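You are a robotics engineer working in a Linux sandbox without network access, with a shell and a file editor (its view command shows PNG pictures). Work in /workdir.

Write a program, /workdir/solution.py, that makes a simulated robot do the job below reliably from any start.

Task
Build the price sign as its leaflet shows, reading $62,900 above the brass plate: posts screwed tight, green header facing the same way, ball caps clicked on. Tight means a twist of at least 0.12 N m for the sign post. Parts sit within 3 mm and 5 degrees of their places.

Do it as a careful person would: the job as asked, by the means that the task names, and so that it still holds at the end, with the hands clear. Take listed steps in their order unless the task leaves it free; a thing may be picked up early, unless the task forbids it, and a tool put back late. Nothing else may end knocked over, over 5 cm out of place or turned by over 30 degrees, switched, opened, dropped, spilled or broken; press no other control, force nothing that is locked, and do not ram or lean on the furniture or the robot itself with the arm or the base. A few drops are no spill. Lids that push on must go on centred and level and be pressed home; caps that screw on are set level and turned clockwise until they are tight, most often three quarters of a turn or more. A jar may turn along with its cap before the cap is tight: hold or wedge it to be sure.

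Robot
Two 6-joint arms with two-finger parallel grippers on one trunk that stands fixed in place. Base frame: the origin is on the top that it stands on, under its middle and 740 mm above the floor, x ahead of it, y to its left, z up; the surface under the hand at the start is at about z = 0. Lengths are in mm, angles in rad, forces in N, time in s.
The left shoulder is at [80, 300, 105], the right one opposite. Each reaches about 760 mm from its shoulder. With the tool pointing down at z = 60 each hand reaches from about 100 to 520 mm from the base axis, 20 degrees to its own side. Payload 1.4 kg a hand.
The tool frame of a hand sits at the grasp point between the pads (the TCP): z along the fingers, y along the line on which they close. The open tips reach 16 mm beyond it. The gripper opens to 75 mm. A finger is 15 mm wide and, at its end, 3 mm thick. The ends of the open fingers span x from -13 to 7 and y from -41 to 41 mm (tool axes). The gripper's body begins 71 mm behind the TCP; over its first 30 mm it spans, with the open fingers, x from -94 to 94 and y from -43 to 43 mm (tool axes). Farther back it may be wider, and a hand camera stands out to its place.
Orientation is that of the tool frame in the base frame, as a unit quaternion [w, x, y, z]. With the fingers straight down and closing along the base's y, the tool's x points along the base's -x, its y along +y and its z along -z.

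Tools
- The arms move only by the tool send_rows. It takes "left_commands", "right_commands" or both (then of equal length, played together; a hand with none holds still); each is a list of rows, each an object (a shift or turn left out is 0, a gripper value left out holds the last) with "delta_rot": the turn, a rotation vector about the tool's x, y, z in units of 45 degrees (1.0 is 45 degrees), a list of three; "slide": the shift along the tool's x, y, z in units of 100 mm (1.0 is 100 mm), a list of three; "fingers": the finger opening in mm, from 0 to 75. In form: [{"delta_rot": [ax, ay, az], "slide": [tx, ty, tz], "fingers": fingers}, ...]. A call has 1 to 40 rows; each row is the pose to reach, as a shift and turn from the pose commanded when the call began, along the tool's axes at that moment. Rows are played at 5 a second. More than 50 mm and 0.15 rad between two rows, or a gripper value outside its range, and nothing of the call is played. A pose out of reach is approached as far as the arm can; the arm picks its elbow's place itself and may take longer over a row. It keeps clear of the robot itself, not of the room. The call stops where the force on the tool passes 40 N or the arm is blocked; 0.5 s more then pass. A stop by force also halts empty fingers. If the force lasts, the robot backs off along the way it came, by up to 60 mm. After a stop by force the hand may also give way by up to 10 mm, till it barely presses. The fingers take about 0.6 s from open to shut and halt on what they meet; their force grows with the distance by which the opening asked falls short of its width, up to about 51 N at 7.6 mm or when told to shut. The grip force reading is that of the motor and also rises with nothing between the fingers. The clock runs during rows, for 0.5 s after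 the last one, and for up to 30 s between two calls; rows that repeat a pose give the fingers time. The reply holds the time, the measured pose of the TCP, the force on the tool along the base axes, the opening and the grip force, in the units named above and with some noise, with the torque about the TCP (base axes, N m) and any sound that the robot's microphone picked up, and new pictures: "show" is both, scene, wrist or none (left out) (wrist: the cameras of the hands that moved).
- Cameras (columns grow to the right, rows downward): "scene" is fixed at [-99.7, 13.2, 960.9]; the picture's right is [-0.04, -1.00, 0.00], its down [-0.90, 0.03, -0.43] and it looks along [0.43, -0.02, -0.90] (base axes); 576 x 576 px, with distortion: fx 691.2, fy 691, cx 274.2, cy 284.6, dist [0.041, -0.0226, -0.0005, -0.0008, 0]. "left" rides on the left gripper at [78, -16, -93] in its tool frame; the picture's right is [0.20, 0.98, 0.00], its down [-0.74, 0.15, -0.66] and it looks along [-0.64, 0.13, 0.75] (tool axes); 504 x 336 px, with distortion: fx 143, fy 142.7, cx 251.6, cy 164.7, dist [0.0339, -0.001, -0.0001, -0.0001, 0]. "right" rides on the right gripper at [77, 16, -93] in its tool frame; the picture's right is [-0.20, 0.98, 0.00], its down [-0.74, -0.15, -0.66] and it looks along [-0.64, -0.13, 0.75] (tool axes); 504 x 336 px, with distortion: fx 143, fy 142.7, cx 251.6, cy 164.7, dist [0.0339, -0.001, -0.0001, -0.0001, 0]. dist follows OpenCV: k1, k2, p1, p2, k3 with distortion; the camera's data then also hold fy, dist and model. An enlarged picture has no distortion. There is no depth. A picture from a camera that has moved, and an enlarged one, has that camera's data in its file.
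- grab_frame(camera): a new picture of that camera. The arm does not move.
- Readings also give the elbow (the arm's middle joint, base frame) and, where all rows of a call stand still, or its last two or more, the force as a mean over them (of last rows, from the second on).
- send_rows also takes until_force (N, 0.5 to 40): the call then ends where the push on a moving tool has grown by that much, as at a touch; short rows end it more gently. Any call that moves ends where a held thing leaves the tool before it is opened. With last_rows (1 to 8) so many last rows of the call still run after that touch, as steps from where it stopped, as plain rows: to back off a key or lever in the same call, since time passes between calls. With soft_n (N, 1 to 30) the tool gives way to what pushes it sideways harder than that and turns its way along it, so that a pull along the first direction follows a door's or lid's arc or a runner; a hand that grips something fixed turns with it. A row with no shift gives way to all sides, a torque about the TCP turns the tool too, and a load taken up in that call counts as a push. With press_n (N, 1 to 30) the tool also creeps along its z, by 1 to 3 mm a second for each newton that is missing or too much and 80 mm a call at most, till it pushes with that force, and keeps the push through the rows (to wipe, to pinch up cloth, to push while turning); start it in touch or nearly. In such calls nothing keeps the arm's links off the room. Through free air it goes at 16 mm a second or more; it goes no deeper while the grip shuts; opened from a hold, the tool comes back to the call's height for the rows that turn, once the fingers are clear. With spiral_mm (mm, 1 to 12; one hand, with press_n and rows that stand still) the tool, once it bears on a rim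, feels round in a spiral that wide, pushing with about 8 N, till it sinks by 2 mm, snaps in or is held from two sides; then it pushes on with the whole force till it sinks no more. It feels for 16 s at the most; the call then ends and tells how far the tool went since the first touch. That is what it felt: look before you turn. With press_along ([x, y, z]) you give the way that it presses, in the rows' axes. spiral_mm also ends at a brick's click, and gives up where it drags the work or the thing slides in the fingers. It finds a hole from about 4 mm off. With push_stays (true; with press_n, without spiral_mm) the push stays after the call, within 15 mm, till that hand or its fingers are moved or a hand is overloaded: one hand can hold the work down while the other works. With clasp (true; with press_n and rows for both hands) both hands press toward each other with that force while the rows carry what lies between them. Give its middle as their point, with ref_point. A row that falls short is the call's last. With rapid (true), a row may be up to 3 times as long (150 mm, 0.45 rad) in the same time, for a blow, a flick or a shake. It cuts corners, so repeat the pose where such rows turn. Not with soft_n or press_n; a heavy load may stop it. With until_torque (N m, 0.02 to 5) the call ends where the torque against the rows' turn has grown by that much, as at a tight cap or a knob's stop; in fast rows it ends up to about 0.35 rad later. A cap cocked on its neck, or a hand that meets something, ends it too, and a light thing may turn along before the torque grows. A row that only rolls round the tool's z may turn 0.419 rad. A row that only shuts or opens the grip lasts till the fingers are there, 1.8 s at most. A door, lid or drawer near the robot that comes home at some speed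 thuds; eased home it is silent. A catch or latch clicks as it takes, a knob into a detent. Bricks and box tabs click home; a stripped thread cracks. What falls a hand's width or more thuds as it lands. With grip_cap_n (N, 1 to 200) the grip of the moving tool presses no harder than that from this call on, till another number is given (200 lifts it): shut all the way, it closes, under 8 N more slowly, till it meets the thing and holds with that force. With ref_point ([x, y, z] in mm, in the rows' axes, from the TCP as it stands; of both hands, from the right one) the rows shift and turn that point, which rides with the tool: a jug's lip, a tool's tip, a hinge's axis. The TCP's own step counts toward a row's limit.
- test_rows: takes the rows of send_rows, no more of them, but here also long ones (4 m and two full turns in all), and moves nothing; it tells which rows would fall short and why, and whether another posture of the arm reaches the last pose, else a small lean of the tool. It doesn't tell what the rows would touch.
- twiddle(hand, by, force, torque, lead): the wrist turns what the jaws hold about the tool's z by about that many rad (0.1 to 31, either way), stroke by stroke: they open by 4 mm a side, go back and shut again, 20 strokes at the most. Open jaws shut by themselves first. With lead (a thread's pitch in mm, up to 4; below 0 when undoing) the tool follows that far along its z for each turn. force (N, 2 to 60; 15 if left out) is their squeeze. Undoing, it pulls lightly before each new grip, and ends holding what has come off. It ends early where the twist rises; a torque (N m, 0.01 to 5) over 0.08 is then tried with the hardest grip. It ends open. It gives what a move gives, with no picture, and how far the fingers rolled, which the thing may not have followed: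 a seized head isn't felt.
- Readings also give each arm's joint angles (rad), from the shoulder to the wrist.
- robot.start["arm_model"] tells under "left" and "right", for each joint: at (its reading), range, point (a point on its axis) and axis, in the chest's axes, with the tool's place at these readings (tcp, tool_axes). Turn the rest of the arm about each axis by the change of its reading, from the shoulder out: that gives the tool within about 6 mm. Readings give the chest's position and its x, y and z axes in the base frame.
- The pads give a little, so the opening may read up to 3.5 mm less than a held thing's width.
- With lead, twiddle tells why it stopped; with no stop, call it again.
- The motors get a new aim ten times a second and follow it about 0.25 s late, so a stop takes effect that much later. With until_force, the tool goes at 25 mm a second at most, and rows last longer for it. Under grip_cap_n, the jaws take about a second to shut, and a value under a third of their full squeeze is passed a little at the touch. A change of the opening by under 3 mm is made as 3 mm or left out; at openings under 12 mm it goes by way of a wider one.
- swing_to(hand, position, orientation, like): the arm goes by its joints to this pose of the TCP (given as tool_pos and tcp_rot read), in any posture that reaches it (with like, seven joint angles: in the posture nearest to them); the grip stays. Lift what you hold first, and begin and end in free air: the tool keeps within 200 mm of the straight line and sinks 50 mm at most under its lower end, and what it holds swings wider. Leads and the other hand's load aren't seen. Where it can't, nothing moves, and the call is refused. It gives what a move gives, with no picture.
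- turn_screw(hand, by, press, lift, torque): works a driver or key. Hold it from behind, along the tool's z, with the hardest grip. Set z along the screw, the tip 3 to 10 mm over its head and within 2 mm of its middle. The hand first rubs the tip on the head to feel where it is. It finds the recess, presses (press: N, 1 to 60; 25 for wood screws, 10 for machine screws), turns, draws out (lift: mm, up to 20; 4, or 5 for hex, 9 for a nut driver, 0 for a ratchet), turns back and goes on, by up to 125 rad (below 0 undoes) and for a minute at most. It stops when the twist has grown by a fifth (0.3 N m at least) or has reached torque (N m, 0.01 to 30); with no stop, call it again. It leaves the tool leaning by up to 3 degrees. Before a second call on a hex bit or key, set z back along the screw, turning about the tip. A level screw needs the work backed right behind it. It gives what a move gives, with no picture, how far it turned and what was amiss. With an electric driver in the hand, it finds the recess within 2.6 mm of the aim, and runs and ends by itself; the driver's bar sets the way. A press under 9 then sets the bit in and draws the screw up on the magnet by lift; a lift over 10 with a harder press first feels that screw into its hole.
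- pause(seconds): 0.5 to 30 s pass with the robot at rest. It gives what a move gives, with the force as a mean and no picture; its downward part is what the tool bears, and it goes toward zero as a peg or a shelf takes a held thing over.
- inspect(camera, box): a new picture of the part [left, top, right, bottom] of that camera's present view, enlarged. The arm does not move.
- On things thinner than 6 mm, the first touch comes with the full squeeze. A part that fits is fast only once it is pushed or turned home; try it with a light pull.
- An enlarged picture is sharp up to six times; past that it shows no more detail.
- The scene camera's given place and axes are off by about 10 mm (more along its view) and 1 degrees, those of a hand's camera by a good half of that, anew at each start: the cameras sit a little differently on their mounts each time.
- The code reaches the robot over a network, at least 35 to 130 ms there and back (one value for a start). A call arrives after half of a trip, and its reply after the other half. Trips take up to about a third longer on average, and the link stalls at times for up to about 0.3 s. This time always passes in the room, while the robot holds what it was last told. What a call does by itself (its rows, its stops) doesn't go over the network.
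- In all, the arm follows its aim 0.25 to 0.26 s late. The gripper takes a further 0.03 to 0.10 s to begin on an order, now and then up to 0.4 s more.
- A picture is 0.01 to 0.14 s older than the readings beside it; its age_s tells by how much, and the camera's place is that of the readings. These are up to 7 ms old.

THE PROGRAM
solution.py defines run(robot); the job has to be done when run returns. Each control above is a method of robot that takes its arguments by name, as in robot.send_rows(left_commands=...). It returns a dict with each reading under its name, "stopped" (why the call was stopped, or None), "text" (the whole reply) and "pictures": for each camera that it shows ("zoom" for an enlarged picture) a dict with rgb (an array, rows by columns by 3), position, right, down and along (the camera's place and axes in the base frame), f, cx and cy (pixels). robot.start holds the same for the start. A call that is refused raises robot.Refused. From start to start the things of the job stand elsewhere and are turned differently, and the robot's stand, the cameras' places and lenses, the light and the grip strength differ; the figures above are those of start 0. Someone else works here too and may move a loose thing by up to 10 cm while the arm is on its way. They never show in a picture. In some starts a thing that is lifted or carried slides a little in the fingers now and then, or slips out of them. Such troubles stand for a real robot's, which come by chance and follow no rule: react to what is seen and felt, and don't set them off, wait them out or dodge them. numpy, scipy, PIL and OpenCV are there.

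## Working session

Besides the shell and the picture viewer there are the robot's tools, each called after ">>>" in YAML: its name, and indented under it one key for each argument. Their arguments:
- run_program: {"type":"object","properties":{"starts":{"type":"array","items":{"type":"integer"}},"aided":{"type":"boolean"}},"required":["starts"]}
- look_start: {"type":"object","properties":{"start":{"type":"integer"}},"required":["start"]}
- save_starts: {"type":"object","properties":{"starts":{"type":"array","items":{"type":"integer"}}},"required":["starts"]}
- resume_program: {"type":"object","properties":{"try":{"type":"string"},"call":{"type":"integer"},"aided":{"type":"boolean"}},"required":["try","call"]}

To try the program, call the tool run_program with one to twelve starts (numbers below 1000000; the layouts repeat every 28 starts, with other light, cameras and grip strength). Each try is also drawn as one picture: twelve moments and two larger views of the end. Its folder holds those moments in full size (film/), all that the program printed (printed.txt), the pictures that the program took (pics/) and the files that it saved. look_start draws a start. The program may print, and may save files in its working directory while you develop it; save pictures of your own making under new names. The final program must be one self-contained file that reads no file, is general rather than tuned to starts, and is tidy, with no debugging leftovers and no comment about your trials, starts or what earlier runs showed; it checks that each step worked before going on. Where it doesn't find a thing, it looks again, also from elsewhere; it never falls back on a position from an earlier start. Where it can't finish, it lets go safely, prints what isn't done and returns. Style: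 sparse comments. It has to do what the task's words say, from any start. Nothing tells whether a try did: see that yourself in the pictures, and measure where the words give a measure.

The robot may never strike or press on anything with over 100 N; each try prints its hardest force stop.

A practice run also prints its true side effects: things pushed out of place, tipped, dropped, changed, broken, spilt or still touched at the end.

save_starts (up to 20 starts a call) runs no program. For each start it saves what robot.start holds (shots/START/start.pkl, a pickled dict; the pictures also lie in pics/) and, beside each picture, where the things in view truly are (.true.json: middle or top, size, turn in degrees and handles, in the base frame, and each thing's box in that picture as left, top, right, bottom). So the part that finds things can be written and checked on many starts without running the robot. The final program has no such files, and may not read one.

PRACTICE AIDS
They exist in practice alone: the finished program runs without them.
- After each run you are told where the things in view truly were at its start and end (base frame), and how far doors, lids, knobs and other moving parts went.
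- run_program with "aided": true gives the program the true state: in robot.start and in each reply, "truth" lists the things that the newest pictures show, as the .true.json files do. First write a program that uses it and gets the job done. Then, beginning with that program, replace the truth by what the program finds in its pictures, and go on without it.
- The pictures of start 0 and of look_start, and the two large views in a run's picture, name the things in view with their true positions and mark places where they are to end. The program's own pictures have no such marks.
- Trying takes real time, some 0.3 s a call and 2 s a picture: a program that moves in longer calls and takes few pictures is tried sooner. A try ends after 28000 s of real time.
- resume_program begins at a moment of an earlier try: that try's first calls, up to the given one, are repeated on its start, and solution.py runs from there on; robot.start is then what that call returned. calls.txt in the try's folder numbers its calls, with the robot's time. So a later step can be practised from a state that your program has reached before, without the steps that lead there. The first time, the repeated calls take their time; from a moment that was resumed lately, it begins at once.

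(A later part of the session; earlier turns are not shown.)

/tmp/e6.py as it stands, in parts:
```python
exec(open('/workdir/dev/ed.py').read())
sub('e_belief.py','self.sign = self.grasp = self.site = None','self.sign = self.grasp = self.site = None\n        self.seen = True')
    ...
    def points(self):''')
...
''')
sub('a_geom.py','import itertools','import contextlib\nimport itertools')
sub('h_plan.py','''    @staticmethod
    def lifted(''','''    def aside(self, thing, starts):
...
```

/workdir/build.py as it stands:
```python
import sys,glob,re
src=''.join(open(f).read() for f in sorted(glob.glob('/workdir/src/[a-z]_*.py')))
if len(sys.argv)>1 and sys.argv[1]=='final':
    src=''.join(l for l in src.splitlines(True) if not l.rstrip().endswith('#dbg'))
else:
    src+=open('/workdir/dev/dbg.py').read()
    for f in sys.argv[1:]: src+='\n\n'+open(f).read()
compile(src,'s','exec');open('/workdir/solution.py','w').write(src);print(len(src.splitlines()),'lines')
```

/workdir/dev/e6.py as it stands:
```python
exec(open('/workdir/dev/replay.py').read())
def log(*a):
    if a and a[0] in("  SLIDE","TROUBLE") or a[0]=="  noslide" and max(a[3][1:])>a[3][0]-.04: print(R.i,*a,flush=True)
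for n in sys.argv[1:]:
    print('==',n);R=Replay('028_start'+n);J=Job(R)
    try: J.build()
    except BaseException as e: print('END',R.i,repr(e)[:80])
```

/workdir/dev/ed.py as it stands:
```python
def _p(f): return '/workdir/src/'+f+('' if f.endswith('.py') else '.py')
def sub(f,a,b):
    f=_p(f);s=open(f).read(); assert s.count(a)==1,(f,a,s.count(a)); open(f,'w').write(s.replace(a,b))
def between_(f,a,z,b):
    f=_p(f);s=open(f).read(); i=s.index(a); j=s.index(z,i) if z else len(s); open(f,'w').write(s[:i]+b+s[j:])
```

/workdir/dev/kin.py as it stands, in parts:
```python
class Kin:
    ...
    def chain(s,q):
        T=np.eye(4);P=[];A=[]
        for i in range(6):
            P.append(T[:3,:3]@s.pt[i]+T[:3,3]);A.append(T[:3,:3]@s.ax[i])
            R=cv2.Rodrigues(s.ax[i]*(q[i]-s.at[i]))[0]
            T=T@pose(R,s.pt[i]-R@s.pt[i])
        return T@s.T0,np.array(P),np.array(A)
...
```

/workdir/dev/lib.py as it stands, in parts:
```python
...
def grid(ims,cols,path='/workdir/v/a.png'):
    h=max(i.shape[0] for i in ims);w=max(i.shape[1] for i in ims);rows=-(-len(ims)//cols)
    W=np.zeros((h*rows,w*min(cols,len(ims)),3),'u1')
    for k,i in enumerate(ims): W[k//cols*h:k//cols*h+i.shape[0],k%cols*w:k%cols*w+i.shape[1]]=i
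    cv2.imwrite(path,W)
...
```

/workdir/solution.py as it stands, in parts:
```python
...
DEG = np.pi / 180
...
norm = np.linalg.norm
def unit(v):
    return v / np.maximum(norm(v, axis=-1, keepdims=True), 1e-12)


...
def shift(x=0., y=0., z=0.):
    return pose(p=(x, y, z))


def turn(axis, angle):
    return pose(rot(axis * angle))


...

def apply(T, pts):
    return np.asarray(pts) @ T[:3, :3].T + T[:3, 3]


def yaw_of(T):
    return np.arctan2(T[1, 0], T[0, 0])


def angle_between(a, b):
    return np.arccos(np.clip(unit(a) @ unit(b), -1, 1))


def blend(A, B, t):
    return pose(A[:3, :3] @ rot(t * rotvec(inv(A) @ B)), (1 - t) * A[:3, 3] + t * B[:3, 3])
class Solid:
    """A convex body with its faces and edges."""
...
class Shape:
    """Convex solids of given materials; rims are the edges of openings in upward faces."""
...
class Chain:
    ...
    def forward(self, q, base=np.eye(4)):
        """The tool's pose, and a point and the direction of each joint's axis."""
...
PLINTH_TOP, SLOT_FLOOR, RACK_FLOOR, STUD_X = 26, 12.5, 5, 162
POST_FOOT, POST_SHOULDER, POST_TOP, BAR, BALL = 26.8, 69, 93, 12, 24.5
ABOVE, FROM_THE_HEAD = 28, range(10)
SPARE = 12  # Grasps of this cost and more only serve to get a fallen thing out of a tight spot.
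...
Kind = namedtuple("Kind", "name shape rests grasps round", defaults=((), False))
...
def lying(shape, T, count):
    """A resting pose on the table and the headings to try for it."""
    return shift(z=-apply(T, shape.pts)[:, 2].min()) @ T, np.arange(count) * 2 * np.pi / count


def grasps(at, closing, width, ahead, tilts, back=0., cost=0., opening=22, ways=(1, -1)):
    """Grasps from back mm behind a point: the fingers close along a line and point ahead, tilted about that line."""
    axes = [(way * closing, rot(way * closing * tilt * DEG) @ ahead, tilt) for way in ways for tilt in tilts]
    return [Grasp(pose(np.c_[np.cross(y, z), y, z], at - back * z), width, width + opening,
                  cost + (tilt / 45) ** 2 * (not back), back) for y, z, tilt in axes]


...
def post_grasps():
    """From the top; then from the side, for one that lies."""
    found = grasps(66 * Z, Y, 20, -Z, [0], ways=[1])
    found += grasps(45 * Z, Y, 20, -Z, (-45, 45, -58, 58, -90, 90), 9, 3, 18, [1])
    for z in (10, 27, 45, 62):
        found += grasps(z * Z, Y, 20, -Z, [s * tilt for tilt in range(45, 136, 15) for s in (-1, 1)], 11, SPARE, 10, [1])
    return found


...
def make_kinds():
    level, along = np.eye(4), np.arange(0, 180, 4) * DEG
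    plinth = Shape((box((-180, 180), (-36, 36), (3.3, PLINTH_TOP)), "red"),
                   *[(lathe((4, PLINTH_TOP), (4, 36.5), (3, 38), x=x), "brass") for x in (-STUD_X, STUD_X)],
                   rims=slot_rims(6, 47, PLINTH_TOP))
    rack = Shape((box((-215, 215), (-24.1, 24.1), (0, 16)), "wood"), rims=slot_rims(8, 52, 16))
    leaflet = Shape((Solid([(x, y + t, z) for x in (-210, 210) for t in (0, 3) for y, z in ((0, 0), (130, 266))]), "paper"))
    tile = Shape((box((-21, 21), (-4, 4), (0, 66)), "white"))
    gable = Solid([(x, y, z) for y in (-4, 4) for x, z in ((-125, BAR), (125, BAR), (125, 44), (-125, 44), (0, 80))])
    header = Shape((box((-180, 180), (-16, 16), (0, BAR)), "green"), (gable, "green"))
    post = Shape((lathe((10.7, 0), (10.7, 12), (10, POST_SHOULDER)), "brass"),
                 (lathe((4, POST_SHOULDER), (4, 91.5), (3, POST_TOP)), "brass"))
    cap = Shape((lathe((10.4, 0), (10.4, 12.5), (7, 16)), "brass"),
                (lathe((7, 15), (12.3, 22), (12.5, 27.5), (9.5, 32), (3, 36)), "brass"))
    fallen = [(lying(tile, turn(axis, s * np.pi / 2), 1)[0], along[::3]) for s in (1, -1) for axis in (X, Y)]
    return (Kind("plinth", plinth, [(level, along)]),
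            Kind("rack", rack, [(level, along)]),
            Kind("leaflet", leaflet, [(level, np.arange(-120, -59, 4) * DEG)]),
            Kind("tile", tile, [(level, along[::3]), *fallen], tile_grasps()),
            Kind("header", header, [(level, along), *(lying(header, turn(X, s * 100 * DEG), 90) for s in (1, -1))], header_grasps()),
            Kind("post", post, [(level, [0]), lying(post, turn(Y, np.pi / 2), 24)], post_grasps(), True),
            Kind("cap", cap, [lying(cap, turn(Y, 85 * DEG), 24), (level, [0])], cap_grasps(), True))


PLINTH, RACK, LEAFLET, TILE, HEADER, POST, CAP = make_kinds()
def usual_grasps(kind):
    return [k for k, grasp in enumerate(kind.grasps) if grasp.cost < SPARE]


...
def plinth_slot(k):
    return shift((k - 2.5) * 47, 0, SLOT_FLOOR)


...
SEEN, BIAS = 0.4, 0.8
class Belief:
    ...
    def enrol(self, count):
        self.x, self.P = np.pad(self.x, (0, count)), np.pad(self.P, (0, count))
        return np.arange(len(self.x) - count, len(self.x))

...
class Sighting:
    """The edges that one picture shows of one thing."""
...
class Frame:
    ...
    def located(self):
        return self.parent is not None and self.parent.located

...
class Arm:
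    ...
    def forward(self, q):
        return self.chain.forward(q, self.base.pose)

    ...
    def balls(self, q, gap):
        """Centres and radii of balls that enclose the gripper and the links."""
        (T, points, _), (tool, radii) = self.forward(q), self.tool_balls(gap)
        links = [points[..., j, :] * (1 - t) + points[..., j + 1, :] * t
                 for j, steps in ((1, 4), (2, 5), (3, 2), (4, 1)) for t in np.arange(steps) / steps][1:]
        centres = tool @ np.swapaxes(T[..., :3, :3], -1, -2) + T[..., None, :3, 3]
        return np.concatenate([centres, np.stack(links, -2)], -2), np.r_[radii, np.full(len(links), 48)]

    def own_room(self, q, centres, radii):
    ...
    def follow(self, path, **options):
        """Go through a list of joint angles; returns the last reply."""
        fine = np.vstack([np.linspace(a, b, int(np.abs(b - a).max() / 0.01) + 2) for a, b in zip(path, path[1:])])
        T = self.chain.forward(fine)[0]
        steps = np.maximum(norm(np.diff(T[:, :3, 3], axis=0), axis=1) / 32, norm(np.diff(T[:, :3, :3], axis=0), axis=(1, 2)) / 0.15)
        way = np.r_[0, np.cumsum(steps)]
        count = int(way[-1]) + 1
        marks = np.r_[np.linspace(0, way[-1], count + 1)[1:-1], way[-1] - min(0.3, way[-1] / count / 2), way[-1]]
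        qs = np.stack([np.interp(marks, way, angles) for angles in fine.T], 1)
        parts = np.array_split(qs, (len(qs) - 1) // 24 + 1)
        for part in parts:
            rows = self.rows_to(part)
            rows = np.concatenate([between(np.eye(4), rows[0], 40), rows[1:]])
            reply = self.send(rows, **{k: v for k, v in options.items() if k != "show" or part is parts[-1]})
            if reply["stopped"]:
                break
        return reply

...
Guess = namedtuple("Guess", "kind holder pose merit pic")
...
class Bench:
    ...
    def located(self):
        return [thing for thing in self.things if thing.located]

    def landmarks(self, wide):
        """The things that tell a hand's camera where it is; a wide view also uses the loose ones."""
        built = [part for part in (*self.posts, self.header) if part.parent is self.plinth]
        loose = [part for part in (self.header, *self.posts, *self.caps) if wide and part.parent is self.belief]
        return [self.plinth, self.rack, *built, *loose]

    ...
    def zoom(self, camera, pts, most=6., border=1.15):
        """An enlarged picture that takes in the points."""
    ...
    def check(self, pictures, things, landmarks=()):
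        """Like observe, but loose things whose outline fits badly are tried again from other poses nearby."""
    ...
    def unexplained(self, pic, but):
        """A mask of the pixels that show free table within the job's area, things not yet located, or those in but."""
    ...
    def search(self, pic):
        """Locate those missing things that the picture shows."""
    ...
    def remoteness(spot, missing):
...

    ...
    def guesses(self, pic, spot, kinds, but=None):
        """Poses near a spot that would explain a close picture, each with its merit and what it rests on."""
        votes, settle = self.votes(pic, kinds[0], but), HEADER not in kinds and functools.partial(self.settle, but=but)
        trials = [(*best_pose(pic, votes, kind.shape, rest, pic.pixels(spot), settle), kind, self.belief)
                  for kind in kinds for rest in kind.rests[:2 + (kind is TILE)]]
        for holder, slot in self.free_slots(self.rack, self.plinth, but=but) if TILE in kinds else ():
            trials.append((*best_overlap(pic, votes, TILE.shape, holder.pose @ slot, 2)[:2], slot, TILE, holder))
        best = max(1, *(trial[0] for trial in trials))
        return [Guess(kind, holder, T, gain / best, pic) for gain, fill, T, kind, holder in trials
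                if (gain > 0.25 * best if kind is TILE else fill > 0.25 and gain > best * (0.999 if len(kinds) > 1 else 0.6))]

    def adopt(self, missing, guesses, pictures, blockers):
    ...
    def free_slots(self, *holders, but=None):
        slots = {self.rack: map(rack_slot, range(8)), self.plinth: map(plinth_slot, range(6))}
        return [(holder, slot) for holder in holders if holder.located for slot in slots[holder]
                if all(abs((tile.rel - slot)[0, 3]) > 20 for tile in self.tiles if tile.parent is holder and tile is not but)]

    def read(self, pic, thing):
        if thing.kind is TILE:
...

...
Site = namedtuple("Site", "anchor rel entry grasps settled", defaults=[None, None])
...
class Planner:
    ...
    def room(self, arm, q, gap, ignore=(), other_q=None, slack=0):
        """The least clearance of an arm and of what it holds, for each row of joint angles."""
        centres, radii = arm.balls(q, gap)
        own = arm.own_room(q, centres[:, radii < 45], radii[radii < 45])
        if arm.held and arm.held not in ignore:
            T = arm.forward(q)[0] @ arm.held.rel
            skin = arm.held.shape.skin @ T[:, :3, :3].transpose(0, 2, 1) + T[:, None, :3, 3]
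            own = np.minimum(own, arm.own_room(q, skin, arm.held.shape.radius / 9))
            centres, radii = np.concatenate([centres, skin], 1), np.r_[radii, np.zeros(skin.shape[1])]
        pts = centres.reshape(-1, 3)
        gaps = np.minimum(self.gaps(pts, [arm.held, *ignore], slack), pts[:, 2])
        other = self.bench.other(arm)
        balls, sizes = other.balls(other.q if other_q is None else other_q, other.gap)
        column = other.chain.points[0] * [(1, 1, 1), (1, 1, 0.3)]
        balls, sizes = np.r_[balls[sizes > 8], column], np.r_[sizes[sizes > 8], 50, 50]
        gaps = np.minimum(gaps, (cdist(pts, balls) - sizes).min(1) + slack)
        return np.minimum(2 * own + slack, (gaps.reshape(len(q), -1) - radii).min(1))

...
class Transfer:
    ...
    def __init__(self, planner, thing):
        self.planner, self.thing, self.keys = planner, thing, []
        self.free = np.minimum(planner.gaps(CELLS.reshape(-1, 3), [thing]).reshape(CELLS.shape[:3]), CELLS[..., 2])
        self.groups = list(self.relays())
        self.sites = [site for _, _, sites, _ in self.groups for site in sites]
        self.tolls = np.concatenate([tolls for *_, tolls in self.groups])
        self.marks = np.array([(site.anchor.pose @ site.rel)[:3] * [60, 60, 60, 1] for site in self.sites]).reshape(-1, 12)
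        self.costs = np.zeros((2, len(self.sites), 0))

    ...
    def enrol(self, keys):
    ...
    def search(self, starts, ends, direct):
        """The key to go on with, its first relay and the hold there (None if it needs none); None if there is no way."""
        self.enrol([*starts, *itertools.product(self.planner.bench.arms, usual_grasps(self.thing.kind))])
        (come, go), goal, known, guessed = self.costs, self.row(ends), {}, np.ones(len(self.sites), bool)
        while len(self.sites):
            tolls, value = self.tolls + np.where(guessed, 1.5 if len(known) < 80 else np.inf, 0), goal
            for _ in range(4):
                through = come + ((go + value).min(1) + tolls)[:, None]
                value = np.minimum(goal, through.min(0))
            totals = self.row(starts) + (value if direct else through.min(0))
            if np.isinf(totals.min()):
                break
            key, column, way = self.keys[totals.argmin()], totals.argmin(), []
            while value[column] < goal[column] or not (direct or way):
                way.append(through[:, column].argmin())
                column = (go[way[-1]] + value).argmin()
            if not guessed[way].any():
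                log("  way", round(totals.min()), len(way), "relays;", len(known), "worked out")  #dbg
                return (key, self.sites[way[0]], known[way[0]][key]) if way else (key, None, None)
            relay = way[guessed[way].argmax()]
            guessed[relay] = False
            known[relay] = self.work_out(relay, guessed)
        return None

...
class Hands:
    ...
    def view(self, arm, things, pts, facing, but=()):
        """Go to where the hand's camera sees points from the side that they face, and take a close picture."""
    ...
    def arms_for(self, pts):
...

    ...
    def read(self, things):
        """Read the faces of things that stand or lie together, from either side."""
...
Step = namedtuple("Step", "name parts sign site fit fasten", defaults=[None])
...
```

```bash
cd /workdir && python3 build.py final && awk 'length>120' solution.py | wc -l && awk 'length>120 {print FILENAME":"FNR": "length": "$0}' src/*.py | grep -v "#dbg$" | cut -c1-230; python3 - <<'E'
import ast,re
s=open('/workdir/solution.py').read();t=ast.parse(s)
names=set()
for n in ast.walk(t):
    if isinstance(n,(ast.FunctionDef,ast.ClassDef)): names.add(n.name)
    if isinstance(n,ast.Name) and isinstance(n.ctx,ast.Store): names.add(n.id)
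    if isinstance(n,ast.Attribute) and isinstance(n.ctx,ast.Store): names.add(n.attr)
print([n for n in names if len(re.findall(r'\b'+n+r'\b',s))<2])
E
python3 -m pyflakes solution.py 2>&1 | head
```

```text
2424 lines
30
src/b_vision.py:106: 125:         """The colours, over ranges of x and z, on a part of the plane y of a thing at T; None unless it faces the camera."""
src/b_vision.py:124: 125:         frames = [apply(local, np.vstack(np.linspace(solid.edges[:, 0], solid.edges[:, 1], 9))) for solid, _ in shape.solids]
src/b_vision.py:255: 122:         p, tangent, px, along, normal, reach, scatter = (a[keep] for a in (p, tangent, px, along, normal, reach, scatter))
src/d_parts.py:76: 121:         found += grasps(z * Z, Y, 20, -Z, [s * tilt for tilt in range(45, 136, 15) for s in (-1, 1)], 11, SPARE, 10, [1])
src/d_parts.py:100: 124:     leaflet = Shape((Solid([(x, y + t, z) for x in (-210, 210) for t in (0, 3) for y, z in ((0, 0), (130, 266))]), "paper"))
src/d_parts.py:113: 133:             Kind("header", header, [(level, along), *(lying(header, turn(X, s * 100 * DEG), 90) for s in (1, -1))], header_grasps()),
src/e_belief.py:60: 121:             terms = [Sighting(pic, thing, placed, width, doubt, P * (width < 1)) for pic in pictures for thing in things]
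src/e_belief.py:111: 132:         shared = on_line @ both / np.sqrt(on_line.sum(1) + 1 / (BIAS * (self.lines * self.scatter).max(1, initial=0)) ** 2)[:, None]
src/f_arm.py:173: 132:         steps = np.maximum(norm(np.diff(T[:, :3, 3], axis=0), axis=1) / 32, norm(np.diff(T[:, :3, :3], axis=0), axis=(1, 2)) / 0.15)
src/g_bench.py:162: 123:         free = cv2.resize(free.reshape(grid.shape[:2]).astype(np.uint8), None, fx=8, fy=8, interpolation=cv2.INTER_NEAREST)
src/g_bench.py:179: 125:             return (votes * self.unexplained(pic, (but, self.rack, self.plinth, *self.posts, *self.caps))).astype(np.float32)
src/g_bench.py:222: 130:         across = np.vstack([thing.points() for thing in self.located() if not thing.site and thing.parent not in self.arms])[:, 1]
src/g_bench.py:231: 123:         return abs(spot[1]) < 520 and 0 < spot[0] < 620 and (missing[0].kind.round or self.remoteness(spot, missing) < 280)
src/g_bench.py:269: 126:                 if (gain > 0.25 * best if kind is TILE else fill > 0.25 and gain > best * (0.999 if len(kinds) > 1 else 0.6))]
src/g_bench.py:272: 123:         """Give one of the missing things the guessed pose whose outline fits best; of several pictures, two must agree."""
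src/g_bench.py:302: 126:                 if all(abs((tile.rel - slot)[0, 3]) > 20 for tile in self.tiles if tile.parent is holder and tile is not but)]
src/h_plan.py:81: 121:         slants = np.array([0, -16, 16, -32, 32, -45, 45] if askew and thing.kind is CAP and T[2, 2] < 0.5 else [0]) * DEG
src/h_plan.py:215: 123:         self.marks = np.array([(site.anchor.pose @ site.rel)[:3] * [60, 60, 60, 1] for site in self.sites]).reshape(-1, 12)
src/h_plan.py:228: 124:             skin = apply(stance, self.thing.shape.skin[::3]) @ places[:, :3, :3].transpose(0, 2, 1) + places[:, None, :3, 3]
src/h_plan.py:263: 121:         """The holds that set the thing down at a relay; keys that fail there get dearer at similar ones among others."""
src/h_plan.py:275: 121:         """The key to go on with, its first relay and the hold there (None if it needs none); None if there is no way."""
src/h_plan.py:310: 136:         return self.search({key: 0}, dict.fromkeys(itertools.product(self.planner.bench.arms, usual_grasps(self.thing.kind)), 0), False)
src/i_job.py:144: 127:             views = (self.view(arm, [], pts, unit(Z + 0.7 * side), bench.things) for arm in self.arms_for(pts) if not arm.held)
src/i_job.py:155: 130:         lost = [thing for thing in self.bench.things if thing.kind.grasps and thing.former_place is not None and not thing.parent]
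src/i_job.py:169: 121:         lost = [thing.former_place[:2] for thing in bench.things if not thing.located and thing.former_place is not None]
src/i_job.py:436: 140:             yield Step(f"tile {k + 1}", bench.tiles, sign, Site(plinth, plinth_slot(k), PLINTH_TOP - SLOT_FLOOR, FROM_THE_HEAD), self.lower)
src/i_job.py:438: 139:             yield Step(f"{name} post", bench.posts, None, Site(plinth, shift(x, 0, POST_FOOT), 11.5, [0]), self.start_thread, self.tighten)
src/i_job.py:441: 128:             yield Step(f"{name} cap", bench.caps, None, Site(plinth, shift(x, 0, shoulder + BAR), 12), self.push_on, self.click)
src/i_job.py:530: 131:         site = min((step.site for step in self.steps[-2:]), key=lambda site: norm((site.anchor.pose @ site.rel - cap.pose)[:3, 3]))
src/i_job.py:576: 124:         shares = bench.check([bench.zoom(bench.scene, np.vstack([part.points() for part in parts]))], [bench.plinth], parts)
['angle_between', 'run']
python3.13: No module named pyflakes
```

```bash
cd /workdir && cat > /tmp/p2.py <<'E'
exec(open('/workdir/dev/ed.py').read())
sub('a_geom','''def angle_between(a, b):
    return np.arccos(np.clip(unit(a) @ unit(b), -1, 1))


''','')
sub('a_geom','''import contextlib
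''','''"""Build the price sign: tiles, posts, header and caps, in the leaflet's order.

The outlines of the parts are fitted to the pictures, and one filter keeps the poses of parts, cameras and arms.
Lengths are in mm; poses are 4 x 4 matrices in the base frame.
"""
import contextlib
''')
sub('a_geom','''def apply(T, pts):
    return np.asarray(pts) @ T[:3, :3].T + T[:3, 3]
''','''def apply(T, pts):
    return np.asarray(pts) @ T[:3, :3].T + T[:3, 3]


def apply_each(poses, pts):
    return pts @ np.swapaxes(poses[..., :3, :3], -1, -2) + poses[..., None, :3, 3]
''')
sub('f_arm','''        centres = tool @ np.swapaxes(T[..., :3, :3], -1, -2) + T[..., None, :3, 3]
        return np.concatenate([centres, np.stack(links, -2)], -2), np.r_[radii, np.full(len(links), 48)]
''','''        return np.concatenate([apply_each(T, tool), np.stack(links, -2)], -2), np.r_[radii, np.full(len(links), 48)]
''')
sub('h_plan','''            T = arm.forward(q)[0] @ arm.held.rel
            skin = arm.held.shape.skin @ T[:, :3, :3].transpose(0, 2, 1) + T[:, None, :3, 3]
''','''            skin = apply_each(arm.forward(q)[0] @ arm.held.rel, arm.held.shape.skin)
''')
sub('h_plan','''apply(stance, self.thing.shape.skin[::3]) @ places[:, :3, :3].transpose(0, 2, 1) + places[:, None, :3, 3]''','''apply_each(places @ stance, self.thing.shape.skin[::3])''')
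sub('b_vision','''"""The colours, over ranges of x and z, on a part of the plane y of a thing at T; None unless it faces the camera."""''','''"""The colours, over ranges of x and z, on the plane y of a thing at T; None unless that faces the camera."""''')
sub('b_vision','''        frames = [apply(local, np.vstack(np.linspace(solid.edges[:, 0], solid.edges[:, 1], 9))) for solid, _ in shape.solids]
''','''        frames = [apply(local, np.vstack(np.linspace(solid.edges[:, 0], solid.edges[:, 1], 9)))
                  for solid, _ in shape.solids]
''')
sub('b_vision','''        p, tangent, px, along, normal, reach, scatter = (a[keep] for a in (p, tangent, px, along, normal, reach, scatter))
''','''        p, tangent, px, along, normal, reach, scatter = (
            a[keep] for a in (p, tangent, px, along, normal, reach, scatter))
''')
sub('d_parts','''    for z in (10, 27, 45, 62):
        found += grasps(z * Z, Y, 20, -Z, [s * tilt for tilt in range(45, 136, 15) for s in (-1, 1)], 11, SPARE, 10, [1])
''','''    tilts = [s * tilt for tilt in range(45, 136, 15) for s in (-1, 1)]
    for z in (10, 27, 45, 62):
        found += grasps(z * Z, Y, 20, -Z, tilts, 11, SPARE, 10, [1])
''')
sub('d_parts','''    leaflet = Shape((Solid([(x, y + t, z) for x in (-210, 210) for t in (0, 3) for y, z in ((0, 0), (130, 266))]), "paper"))
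''','''    sheet = Solid([(x, y + t, z) for x in (-210, 210) for t in (0, 3) for y, z in ((0, 0), (130, 266))])
''')
sub('d_parts','''Kind("leaflet", leaflet, [''','''Kind("leaflet", Shape((sheet, "paper")), [''')
sub('d_parts','''    return (Kind("plinth"''','''    toppled = [lying(header, turn(X, s * 100 * DEG), 90) for s in (1, -1)]
    return (Kind("plinth"''')
sub('d_parts','''[(level, along), *(lying(header, turn(X, s * 100 * DEG), 90) for s in (1, -1))]''','''[(level, along), *toppled]''')
sub('e_belief','''            terms = [Sighting(pic, thing, placed, width, doubt, P * (width < 1)) for pic in pictures for thing in things]
''','''            terms = [Sighting(pic, thing, placed, width, doubt, P * (width < 1))
                     for pic in pictures for thing in things]
''')
sub('e_belief','''        shared = on_line @ both / np.sqrt(on_line.sum(1) + 1 / (BIAS * (self.lines * self.scatter).max(1, initial=0)) ** 2)[:, None]
''','''        bias = BIAS * (self.lines * self.scatter).max(1, initial=0)
        shared = on_line @ both / np.sqrt(on_line.sum(1) + 1 / bias ** 2)[:, None]
''')
sub('f_arm','''        T = self.chain.forward(fine)[0]
        steps = np.maximum(norm(np.diff(T[:, :3, 3], axis=0), axis=1) / 32, norm(np.diff(T[:, :3, :3], axis=0), axis=(1, 2)) / 0.15)
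''','''        change = np.diff(self.chain.forward(fine)[0], axis=0)
        steps = np.maximum(norm(change[:, :3, 3], axis=1) / 32, norm(change[:, :3, :3], axis=(1, 2)) / 0.15)
''')
sub('g_bench','''        free = cv2.resize(free.reshape(grid.shape[:2]).astype(np.uint8), None, fx=8, fy=8, interpolation=cv2.INTER_NEAREST)
''','''        free = free.reshape(grid.shape[:2]).astype(np.uint8).repeat(8, 0).repeat(8, 1)
''')
sub('g_bench','''            return (votes * self.unexplained(pic, (but, self.rack, self.plinth, *self.posts, *self.caps))).astype(np.float32)
''','''            free = self.unexplained(pic, (but, self.rack, self.plinth, *self.posts, *self.caps))
            return (votes * free).astype(np.float32)
''')
sub('g_bench','''        across = np.vstack([thing.points() for thing in self.located() if not thing.site and thing.parent not in self.arms])[:, 1]
''','''        untouched = [thing for thing in self.located() if not thing.site and thing.parent not in self.arms]
        across = np.vstack([thing.points() for thing in untouched])[:, 1]
''')
sub('g_bench','''        return abs(spot[1]) < 520 and 0 < spot[0] < 620 and (missing[0].kind.round or self.remoteness(spot, missing) < 280)
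''','''        on_top = abs(spot[1]) < 520 and 0 < spot[0] < 620
        return on_top and (missing[0].kind.round or self.remoteness(spot, missing) < 280)
''')
sub('g_bench','''        return [Guess(kind, holder, T, gain / best, pic) for gain, fill, T, kind, holder in trials
                if (gain > 0.25 * best if kind is TILE else fill > 0.25 and gain > best * (0.999 if len(kinds) > 1 else 0.6))]
''','''        least = best * (0.25 if TILE in kinds else 0.999 if len(kinds) > 1 else 0.6)
        return [Guess(kind, holder, T, gain / best, pic) for gain, fill, T, kind, holder in trials
                if gain > least and (kind is TILE or fill > 0.25)]
''')
sub('g_bench','''"""Give one of the missing things the guessed pose whose outline fits best; of several pictures, two must agree."""''','''"""Give a missing thing the guessed pose whose outline fits best; of several pictures, two must agree."""''')
sub('g_bench','''        return [(holder, slot) for holder in holders if holder.located for slot in slots[holder]
                if all(abs((tile.rel - slot)[0, 3]) > 20 for tile in self.tiles if tile.parent is holder and tile is not but)]
''','''        tiles = [tile for tile in self.tiles if tile is not but]
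        return [(holder, slot) for holder in holders if holder.located for slot in slots[holder]
                if all(abs((tile.rel - slot)[0, 3]) > 20 for tile in tiles if tile.parent is holder)]
''')
sub('h_plan','''        slants = np.array([0, -16, 16, -32, 32, -45, 45] if askew and thing.kind is CAP and T[2, 2] < 0.5 else [0]) * DEG
''','''        askew = askew and thing.kind is CAP and T[2, 2] < 0.5
        slants = np.array([0, -16, 16, -32, 32, -45, 45] if askew else [0]) * DEG
''')
sub('h_plan','''        self.marks = np.array([(site.anchor.pose @ site.rel)[:3] * [60, 60, 60, 1] for site in self.sites]).reshape(-1, 12)
''','''        self.marks = np.reshape([(site.anchor.pose @ site.rel)[:3] * [60, 60, 60, 1] for site in self.sites], (-1, 12))
''')
sub('h_plan','''"""The holds that set the thing down at a relay; keys that fail there get dearer at similar ones among others."""''','''"""The holds that set the thing down at a relay; keys that fail there get dearer at similar others."""''')
sub('h_plan','''"""The key to go on with, its first relay and the hold there (None if it needs none); None if there is no way."""''','''"""The key to go on with, its first relay and the hold there, if it needs one; None if there is no way."""''')
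sub('h_plan','''        return self.search({key: 0}, dict.fromkeys(itertools.product(self.planner.bench.arms, usual_grasps(self.thing.kind)), 0), False)''','''        return self.search({key: 0}, dict.fromkeys(self.usual, 0), False)''')
sub('h_plan','''        self.enrol([*starts, *itertools.product(self.planner.bench.arms, usual_grasps(self.thing.kind))])''','''        self.enrol([*starts, *self.usual])''')
sub('h_plan','''        self.planner, self.thing, self.keys = planner, thing, []
''','''        self.planner, self.thing, self.keys = planner, thing, []
        self.usual = list(itertools.product(planner.bench.arms, usual_grasps(thing.kind)))
''')
sub('i_job','''            views = (self.view(arm, [], pts, unit(Z + 0.7 * side), bench.things) for arm in self.arms_for(pts) if not arm.held)
''','''            facing = unit(Z + 0.7 * side)
            views = (self.view(arm, [], pts, facing, bench.things) for arm in self.arms_for(pts) if not arm.held)
''')
sub('i_job','''        lost = [thing for thing in self.bench.things if thing.kind.grasps and thing.former_place is not None and not thing.parent]
''','''        lost = [thing for thing in self.bench.lost() if thing.kind.grasps and not thing.parent]
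''')
sub('i_job','''        lost = [thing.former_place[:2] for thing in bench.things if not thing.located and thing.former_place is not None]
''','''        lost = [thing.former_place[:2] for thing in bench.lost()]
''')
sub('g_bench','''    def landmarks(self, wide):''','''    def lost(self):
        return [thing for thing in self.things if not thing.located and thing.former_place is not None]

    def landmarks(self, wide):''')
sub('i_job','''            yield Step(f"tile {k + 1}", bench.tiles, sign, Site(plinth, plinth_slot(k), PLINTH_TOP - SLOT_FLOOR, FROM_THE_HEAD), self.lower)
''','''            site = Site(plinth, plinth_slot(k), PLINTH_TOP - SLOT_FLOOR, FROM_THE_HEAD)
            yield Step(f"tile {k + 1}", bench.tiles, sign, site, self.lower)
''')
sub('i_job','''            yield Step(f"{name} post", bench.posts, None, Site(plinth, shift(x, 0, POST_FOOT), 11.5, [0]), self.start_thread, self.tighten)
''','''            site = Site(plinth, shift(x, 0, POST_FOOT), 11.5, [0])
            yield Step(f"{name} post", bench.posts, None, site, self.start_thread, self.tighten)
''')
sub('i_job','''            yield Step(f"{name} cap", bench.caps, None, Site(plinth, shift(x, 0, shoulder + BAR), 12), self.push_on, self.click)
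''','''            site = Site(plinth, shift(x, 0, shoulder + BAR), 12)
            yield Step(f"{name} cap", bench.caps, None, site, self.push_on, self.click)
''')
sub('i_job','''        site = min((step.site for step in self.steps[-2:]), key=lambda site: norm((site.anchor.pose @ site.rel - cap.pose)[:3, 3]))
''','''        sites = [step.site for step in self.steps[-2:]]
        site = min(sites, key=lambda site: norm((site.anchor.pose @ site.rel - cap.pose)[:3, 3]))
''')
sub('i_job','''        shares = bench.check([bench.zoom(bench.scene, np.vstack([part.points() for part in parts]))], [bench.plinth], parts)
''','''        pic = bench.zoom(bench.scene, np.vstack([part.points() for part in parts]))
        shares = bench.check([pic], [bench.plinth], parts)
''')
E
python3 /tmp/p2.py && python3 build.py final && awk 'length>120' solution.py; export OMP_NUM_THREADS=1 OPENBLAS_NUM_THREADS=1; (timeout 570 python3 dev/fake.py "[1,9,20]" > /tmp/o1.txt 2>&1 &) ; timeout 400 python3 dev/e6.py 208 216 2>&1 | cut -c1-150; cat /tmp/o1.txt
```

```text
2449 lines
== 208
== 216
652 TROUBLE the cap is not where it was
Setback with 10 steps done: the cap is not where it was
1 tR6 tR0 tR0 tR6 tR0 tR8 tR0 tL5 tR5 tR1 pR0 pL0 hL3 hL8 cL6 cL10 cL6 sim 817 cpu 46
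9 tL0 tR0 tR0 tR6 tR0 tL5 tL5 tL1 tL5 pR0 pL0 hR2 hR3 cR15 cR7 cL10 sim 743 cpu 37
20 tR6 tR5 tR5 tL1 tR5 tL1 pL1 pL0 pR0 hR10 cL10 cL16 cL6 sim 614 cpu 36
```

```bash
cd /workdir && python3 build.py && rm -rf src_v29 && cp -r src src_v29 && df -h /workdir | tail -1
```

```text
2552 lines
/dev/vda        252G   19G   63G  23% /
```

>>> run_program:
  starts: [226,230,232,235,238,243,247,249]

```text
start 226: the program ran to its end; ended at 919 s after 778 calls; force stops 0; side effects: none; picture: runs/029_start226/film.png
truly, at the start (base frame, mm): sign plinth middle [239.0, 18.0, 19.0], turned -98.0 degrees; zero tile middle [354.0, 169.0, 38.0], turned -89.0 degrees; nine tile middle [355.0, 117.0, 38.0], turned -89.0 degrees; dollar tile middle [357.0, 13.0, 38.0], turned -89.0 degrees; two tile middle [358.0, -39.0, 38.0], turned -89.0 degrees; zero tile middle [359.0, -91.0, 38.0], turned -89.0 degrees; six tile middle [360.0, -195.0, 38.0], turned -89.0 degrees; sign header middle [449.0, 58.0, 40.0], turned -90.0 degrees; sign post middle [223.0, 240.0, 47.0], turned -114.0 degrees; sign post middle [353.0, -306.0, 47.0], turned -65.0 degrees; ball cap middle [482.0, 341.0, 12.0], turned -4.0 degrees; ball cap middle [235.0, -221.0, 12.0], turned -139.0 degrees; three tile middle [359.0, -143.0, 38.0], turned -89.0 degrees; light bulb middle [420.0, 462.0, 38.0], turned -90.0 degrees; light bulb middle [420.0, 510.0, 38.0], turned -90.0 degrees; bulb block middle [420.0, 510.0, 9.0], turned -90.0 degrees
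truly, at the end (base frame, mm): sign plinth middle [250.0, 15.0, 19.0], turned -97.0 degrees; zero tile middle [236.0, -101.0, 45.0], turned -97.0 degrees; nine tile middle [247.0, -8.0, 45.0], turned -96.0 degrees; dollar tile middle [263.0, 131.0, 45.0], turned -97.0 degrees; two tile middle [252.0, 38.0, 45.0], turned -97.0 degrees; zero tile middle [241.0, -55.0, 45.0], turned -97.0 degrees; six tile middle [258.0, 85.0, 45.0], turned -97.0 degrees; sign header middle [250.0, 14.0, 136.0], turned -97.0 degrees; sign post middle [269.0, 176.0, 73.0], turned -122.0 degrees; sign post middle [231.0, -146.0, 73.0], turned -2.0 degrees; ball cap middle [231.0, -146.0, 127.0], turned -84.0 degrees; ball cap middle [269.0, 176.0, 127.0], turned 115.0 degrees; reflector middle [285.0, 485.0, 20.0], turned -90.0 degrees; light bulb middle [420.0, 462.0, 38.0], turned -90.0 degrees; bulb block middle [420.0, 510.0, 9.0], turned -90.0 degrees
Setback with 10 steps done: the cap is not where it was
The sign is built.

start 230: the program ran to its end; ended at 1136 s after 911 calls; force stops 0; side effects: none; picture: runs/029_start230/film.png
truly, at the start (base frame, mm): sign plinth middle [233.0, -172.0, 19.0], turned -92.0 degrees; zero tile middle [345.0, 214.0, 38.0], turned -84.0 degrees; nine tile middle [351.0, 162.0, 38.0], turned -84.0 degrees; dollar tile middle [362.0, 59.0, 38.0], turned -84.0 degrees; two tile middle [367.0, 7.0, 38.0], turned -84.0 degrees; zero tile middle [373.0, -44.0, 38.0], turned -84.0 degrees; six tile middle [384.0, -148.0, 38.0], turned -84.0 degrees; sign header middle [454.0, 228.0, 40.0], turned -88.0 degrees; sign post middle [244.0, 150.0, 47.0], turned -96.0 degrees; sign post middle [365.0, -233.0, 47.0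], turned -64.0 degrees; ball cap middle [268.0, 215.0, 12.0], turned -49.0 degrees; ball cap middle [151.0, -140.0, 12.0], turned 135.0 degrees; light bulb middle [420.0, 462.0, 38.0], turned -90.0 degrees; five tile middle [356.0, 111.0, 38.0], turned -84.0 degrees; three tile middle [379.0, -96.0, 38.0], turned -84.0 degrees; light bulb middle [420.0, 510.0, 38.0], turned -90.0 degrees
truly, at the end (base frame, mm): sign plinth middle [233.0, -173.0, 19.0], turned -93.0 degrees; zero tile middle [228.0, -289.0, 45.0], turned -93.0 degrees; nine tile middle [231.0, -196.0, 45.0], turned -92.0 degrees; dollar tile middle [238.0, -55.0, 45.0], turned -93.0 degrees; two tile middle [233.0, -149.0, 45.0], turned -93.0 degrees; zero tile middle [229.0, -243.0, 45.0], turned -93.0 degrees; six tile middle [236.0, -103.0, 45.0], turned -93.0 degrees; sign header middle [233.0, -173.0, 136.0], turned -92.0 degrees; sign post middle [240.0, -11.0, 73.0], turned -31.0 degrees; sign post middle [226.0, -334.0, 73.0], turned -91.0 degrees; ball cap middle [226.0, -334.0, 127.0], turned 99.0 degrees; ball cap middle [240.0, -11.0, 127.0], turned 147.0 degrees; reflector middle [285.0, 485.0, 20.0], turned -90.0 degrees; bulb block middle [420.0, 510.0, 9.0], turned -90.0 degrees
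Setback with 8 steps done: the left arm was stopped: stopped in row 5 (left hand): the held thing left the tool; the commanded pose is now the measured one
Setback with 9 steps done: the right arm was stopped: stopped in row 18 (right hand): the held thing left the tool; the commanded pose is now the measured one
The sign is built.

start 232: the program ran to its end; ended at 1597 s after 1313 calls; force stops 0; side effects: none; picture: runs/029_start232/film.png
truly, at the start (base frame, mm): sign plinth middle [222.0, -109.0, 19.0], turned 103.0 degrees; zero tile middle [379.0, 178.0, 38.0], turned -94.0 degrees; nine tile middle [376.0, 126.0, 38.0], turned -94.0 degrees; dollar tile middle [369.0, 22.0, 38.0], turned -94.0 degrees; two tile middle [366.0, -30.0, 38.0], turned -94.0 degrees; zero tile middle [362.0, -82.0, 38.0], turned -94.0 degrees; six tile middle [355.0, -186.0, 38.0], turned -94.0 degrees; sign header middle [448.0, 11.0, 40.0], turned -89.0 degrees; sign post middle [276.0, 235.0, 47.0], turned -117.0 degrees; sign post middle [382.0, -303.0, 47.0], turned -78.0 degrees; ball cap middle [346.0, 292.0, 12.0], turned 38.0 degrees; ball cap middle [433.0, -319.0, 12.0], turned -78.0 degrees; light bulb middle [420.0, 462.0, 38.0], turned -90.0 degrees; three tile middle [359.0, -134.0, 38.0], turned -94.0 degrees; light bulb middle [420.0, 510.0, 38.0], turned -90.0 degrees; five tile middle [372.0, 74.0, 38.0], turned -94.0 degrees
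truly, at the end (base frame, mm): sign plinth middle [218.0, -110.0, 19.0], turned 105.0 degrees; sign header middle [218.0, -109.0, 136.0], turned 105.0 degrees; sign post middle [177.0, 47.0, 73.0], turned -127.0 degrees; sign post middle [259.0, -267.0, 73.0], turned -13.0 degrees; ball cap middle [177.0, 47.0, 127.0], turned 75.0 degrees; ball cap middle [259.0, -267.0, 127.0], turned -177.0 degrees; reflector middle [285.0, 485.0, 20.0], turned -90.0 degrees; bulb block middle [420.0, 510.0, 9.0], turned -90.0 degrees
Setback with 7 steps done: the post would not go into its place
Setback with 7 steps done: the post did not stay where it was set down
The sign is built.

start 235: the program ran to its end; ended at 1308 s after 1059 calls; force stops 0; side effects: none; picture: runs/029_start235/film.png
truly, at the start (base frame, mm): sign plinth middle [238.0, 95.0, 19.0], turned 104.0 degrees; zero tile middle [373.0, 206.0, 38.0], turned -90.0 degrees; nine tile middle [373.0, 154.0, 38.0], turned -90.0 degrees; dollar tile middle [374.0, 50.0, 38.0], turned -90.0 degrees; two tile middle [374.0, -2.0, 38.0], turned -90.0 degrees; zero tile middle [375.0, -54.0, 38.0], turned -90.0 degrees; six tile middle [375.0, -158.0, 38.0], turned -90.0 degrees; sign header middle [471.0, -81.0, 40.0], turned -94.0 degrees; sign post middle [252.0, 315.0, 47.0], turned -119.0 degrees; sign post middle [247.0, -236.0, 47.0], turned -113.0 degrees; ball cap middle [325.0, 332.0, 12.0], turned 37.0 degrees; ball cap middle [293.0, -211.0, 12.0], turned -180.0 degrees; light bulb middle [420.0, 462.0, 38.0], turned -90.0 degrees; five tile middle [373.0, 102.0, 38.0], turned -90.0 degrees; three tile middle [375.0, -106.0, 38.0], turned -90.0 degrees; light bulb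 middle [420.0, 510.0, 38.0], turned -90.0 degrees
truly, at the end (base frame, mm): sign plinth middle [247.0, 100.0, 19.0], turned 102.0 degrees; zero tile middle [233.0, 170.0, 45.0], turned 102.0 degrees; nine tile middle [243.0, 123.0, 45.0], turned 102.0 degrees; dollar tile middle [272.0, -15.0, 45.0], turned 102.0 degrees; two tile middle [253.0, 77.0, 45.0], turned 102.0 degrees; zero tile middle [224.0, 215.0, 45.0], turned 102.0 degrees; six tile middle [262.0, 31.0, 45.0], turned 102.0 degrees; sign header middle [247.0, 100.0, 136.0], turned 102.0 degrees; sign post middle [214.0, 259.0, 73.0], turned -141.0 degrees; sign post middle [280.0, -58.0, 73.0], turned -169.0 degrees; ball cap middle [214.0, 259.0, 127.0], turned 154.0 degrees; ball cap middle [280.0, -58.0, 127.0], turned -100.0 degrees; reflector middle [285.0, 485.0, 20.0], turned -90.0 degrees; light bulb middle [420.0, 558.0, 38.0], turned -90.0 degrees; light bulb middle [420.0, 510.0, 38.0], turned -90.0 degrees; light bulb middle [420.0, 462.0, 38.0], turned -90.0 degrees
Setback with 10 steps done: the right arm was stopped: stopped in row 4 (right hand): the held thing left the tool; the commanded pose is now the measured one
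The sign is built.

start 238: the program ran to its end; ended at 1374 s after 1106 calls; force stops 0; side effects: none; picture: runs/029_start238/film.png
truly, at the start (base frame, mm): sign plinth middle [194.0, -62.0, 19.0], turned -99.0 degrees; zero tile middle [305.0, 181.0, 38.0], turned -78.0 degrees; nine tile middle [316.0, 130.0, 38.0], turned -78.0 degrees; dollar tile middle [338.0, 29.0, 38.0], turned -78.0 degrees; two tile middle [349.0, -22.0, 38.0], turned -78.0 degrees; zero tile middle [360.0, -73.0, 38.0], turned -78.0 degrees; six tile middle [383.0, -174.0, 38.0], turned -78.0 degrees; sign header middle [459.0, 27.0, 40.0], turned -91.0 degrees; sign post middle [217.0, 174.0, 47.0], turned -98.0 degrees; sign post middle [374.0, -267.0, 47.0], turned -112.0 degrees; ball cap middle [270.0, 317.0, 12.0], turned 131.0 degrees; ball cap middle [280.0, -326.0, 12.0], turned 26.0 degrees; light bulb middle [420.0, 462.0, 38.0], turned -90.0 degrees; three tile middle [371.0, -124.0, 38.0], turned -78.0 degrees; light bulb middle [420.0, 510.0, 38.0], turned -90.0 degrees; bulb block middle [420.0, 510.0, 9.0], turned -90.0 degrees
truly, at the end (base frame, mm): sign plinth middle [202.0, -63.0, 19.0], turned -101.0 degrees; zero tile middle [179.0, -178.0, 45.0], turned -101.0 degrees; nine tile middle [197.0, -86.0, 45.0], turned -101.0 degrees; dollar tile middle [224.0, 52.0, 45.0], turned -101.0 degrees; two tile middle [206.0, -40.0, 45.0], turned -101.0 degrees; zero tile middle [188.0, -132.0, 45.0], turned -101.0 degrees; six tile middle [215.0, 6.0, 45.0], turned -101.0 degrees; sign header middle [202.0, -64.0, 136.0], turned -101.0 degrees; sign post middle [233.0, 96.0, 73.0], turned -108.0 degrees; sign post middle [171.0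, -222.0, 73.0], turned -54.0 degrees; ball cap middle [233.0, 96.0, 127.0], turned -23.0 degrees; ball cap middle [171.0, -222.0, 127.0], turned 92.0 degrees; reflector middle [285.0, 485.0, 20.0], turned -90.0 degrees; light bulb middle [420.0, 462.0, 38.0], turned -90.0 degrees; bulb block middle [420.0, 510.0, 9.0], turned -90.0 degrees
Setback with 0 steps done: the tile would not go into its place
Setback with 0 steps done: the left arm fell short
Setback with 9 steps done: the left arm was stopped: stopped in row 7 (left hand): the held thing left the tool; the commanded pose is now the measured one
The sign is built.

start 243: the program ran to its end; ended at 1012 s after 882 calls; force stops 0; side effects: none; picture: runs/029_start243/film.png
truly, at the start (base frame, mm): sign plinth middle [231.0, 92.0, 19.0], turned 88.0 degrees; zero tile middle [360.0, 197.0, 38.0], turned -85.0 degrees; nine tile middle [364.0, 145.0, 38.0], turned -85.0 degrees; dollar tile middle [374.0, 42.0, 38.0], turned -85.0 degrees; two tile middle [379.0, -10.0, 38.0], turned -85.0 degrees; zero tile middle [384.0, -62.0, 38.0], turned -85.0 degrees; six tile middle [393.0, -165.0, 38.0], turned -85.0 degrees; sign header middle [455.0, 10.0, 40.0], turned -90.0 degrees; sign post middle [304.0, 187.0, 47.0], turned -92.0 degrees; sign post middle [248.0, -200.0, 47.0], turned -100.0 degrees; ball cap middle [350.0, 280.0, 12.0], turned -114.0 degrees; ball cap middle [278.0, -338.0, 12.0], turned -24.0 degrees; light bulb middle [420.0, 462.0, 38.0], turned -90.0 degrees; three tile middle [389.0, -114.0, 38.0], turned -85.0 degrees; five tile middle [369.0, 94.0, 38.0], turned -85.0 degrees; light bulb middle [420.0, 510.0, 38.0], turned -90.0 degrees
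truly, at the end (base frame, mm): sign plinth middle [221.0, 93.0, 19.0], turned 91.0 degrees; zero tile middle [221.0, 163.0, 45.0], turned 91.0 degrees; nine tile middle [221.0, 117.0, 45.0], turned 91.0 degrees; dollar tile middle [223.0, -25.0, 45.0], turned 90.0 degrees; two tile middle [222.0, 69.0, 45.0], turned 90.0 degrees; zero tile middle [221.0, 210.0, 45.0], turned 91.0 degrees; six tile middle [222.0, 22.0, 45.0], turned 91.0 degrees; sign header middle [222.0, 93.0, 136.0], turned 91.0 degrees; sign post middle [219.0, 255.0, 73.0], turned -161.0 degrees; sign post middle [223.0, -69.0, 73.0], turned -44.0 degrees; ball cap middle [219.0, 255.0, 127.0], turned -138.0 degrees; ball cap middle [223.0, -69.0, 127.0], turned -94.0 degrees; reflector middle [285.0, 485.0, 20.0], turned -90.0 degrees; light bulb middle [420.0, 558.0, 38.0], turned -90.0 degrees; light bulb middle [420.0, 510.0, 38.0], turned -90.0 degrees; light bulb middle [420.0, 462.0, 38.0], turned -90.0 degrees
The sign is built.

start 247: the program ran to its end; ended at 1437 s after 1152 calls; force stops 0; side effects: none; picture: runs/029_start247/film.png
truly, at the start (base frame, mm): sign plinth middle [219.0, 41.0, 19.0], turned 91.0 degrees; zero tile middle [342.0, 220.0, 38.0], turned -91.0 degrees; nine tile middle [341.0, 168.0, 38.0], turned -91.0 degrees; dollar tile middle [340.0, 65.0, 38.0], turned -91.0 degrees; two tile middle [339.0, 13.0, 38.0], turned -91.0 degrees; zero tile middle [338.0, -39.0, 38.0], turned -91.0 degrees; six tile middle [336.0, -143.0, 38.0], turned -91.0 degrees; sign header middle [445.0, -166.0, 40.0], turned -83.0 degrees; sign post middle [418.0, 272.0, 47.0], turned -70.0 degrees; sign post middle [231.0, -192.0, 47.0],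 turned -77.0 degrees; ball cap middle [416.0, 54.0, 12.0], turned 143.0 degrees; ball cap middle [324.0, -229.0, 12.0], turned 178.0 degrees; light bulb middle [420.0, 462.0, 38.0], turned -90.0 degrees; five tile middle [341.0, 117.0, 38.0], turned -91.0 degrees; light bulb middle [420.0, 510.0, 38.0], turned -90.0 degrees; three tile middle [337.0, -91.0, 38.0], turned -91.0 degrees
truly, at the end (base frame, mm): sign plinth middle [211.0, 41.0, 19.0], turned 94.0 degrees; zero tile middle [207.0, 112.0, 45.0], turned 94.0 degrees; nine tile middle [210.0, 65.0, 45.0], turned 94.0 degrees; dollar tile middle [219.0, -76.0, 45.0], turned 94.0 degrees; two tile middle [213.0, 18.0, 45.0], turned 93.0 degrees; zero tile middle [204.0, 158.0, 45.0], turned 93.0 degrees; six tile middle [216.0, -29.0, 45.0], turned 93.0 degrees; sign header middle [211.0, 42.0, 136.0], turned 94.0 degrees; sign post middle [200.0, 203.0, 73.0], turned 73.0 degrees; sign post middle [222.0, -120.0, 73.0], turned -52.0 degrees; ball cap middle [200.0, 203.0, 127.0], turned -99.0 degrees; ball cap middle [222.0, -120.0, 127.0], turned -114.0 degrees; reflector middle [285.0, 485.0, 20.0], turned -90.0 degrees; light bulb middle [420.0, 510.0, 38.0], turned -90.0 degrees; light bulb middle [420.0, 462.0, 38.0], turned -90.0 degrees; bulb block middle [420.0, 510.0, 9.0], turned -90.0 degrees
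Setback with 1 steps done: the tile did not stay where it was set down
Setback with 10 steps done: the right arm was stopped: stopped in row 21 (right hand): the held thing left the tool; the commanded pose is now the measured one
The sign is built.

start 249: the program ran to its end; ended at 1160 s after 970 calls; force stops 0; side effects: none; picture: runs/029_start249/film.png
truly, at the start (base frame, mm): sign plinth middle [156.0, 44.0, 19.0], turned 78.0 degrees; zero tile middle [361.0, 150.0, 38.0], turned -86.0 degrees; nine tile middle [365.0, 98.0, 38.0], turned -86.0 degrees; dollar tile middle [372.0, -5.0, 38.0], turned -86.0 degrees; two tile middle [375.0, -57.0, 38.0], turned -86.0 degrees; zero tile middle [379.0, -109.0, 38.0], turned -86.0 degrees; six tile middle [386.0, -213.0, 38.0], turned -86.0 degrees; sign header middle [460.0, -146.0, 40.0], turned 91.0 degrees; sign post middle [262.0, 290.0, 47.0], turned -130.0 degrees; sign post middle [387.0, -335.0, 47.0], turned -80.0 degrees; ball cap middle [457.0, 130.0, 12.0], turned -124.0 degrees; ball cap middle [271.0, -68.0, 12.0], turned 14.0 degrees; light bulb middle [420.0, 412.0, 38.0], turned -90.0 degrees; three tile middle [382.0, -161.0, 38.0], turned -86.0 degrees; light bulb middle [420.0, 460.0, 38.0], turned -90.0 degrees; bulb block middle [420.0, 460.0, 9.0], turned -90.0 degrees
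truly, at the end (base frame, mm): sign plinth middle [145.0, 46.0, 19.0], turned 80.0 degrees; zero tile middle [159.0, 115.0, 45.0], turned 80.0 degrees; nine tile middle [150.0, 69.0, 45.0], turned 79.0 degrees; dollar tile middle [125.0, -71.0, 45.0], turned 79.0 degrees; two tile middle [142.0, 22.0, 45.0], turned 79.0 degrees; zero tile middle [167.0, 161.0, 45.0], turned 79.0 degrees; six tile middle [133.0, -24.0, 45.0], turned 79.0 degrees; sign header middle [146.0, 46.0, 136.0], turned 79.0 degrees; sign post middle [174.0, 205.0, 73.0], turned -149.0 degrees; sign post middle [116.0, -114.0, 73.0], turned 14.0 degrees; ball cap middle [174.0, 205.0, 128.0], turned -17.0 degrees; ball cap middle [116.0, -114.0, 127.0], turned -149.0 degrees; reflector middle [285.0, 435.0, 20.0], turned -90.0 degrees; bulb block middle [420.0, 460.0, 9.0], turned -90.0 degrees; light bulb middle [420.0, 412.0, 38.0], turned -90.0 degrees
The sign is built.
```

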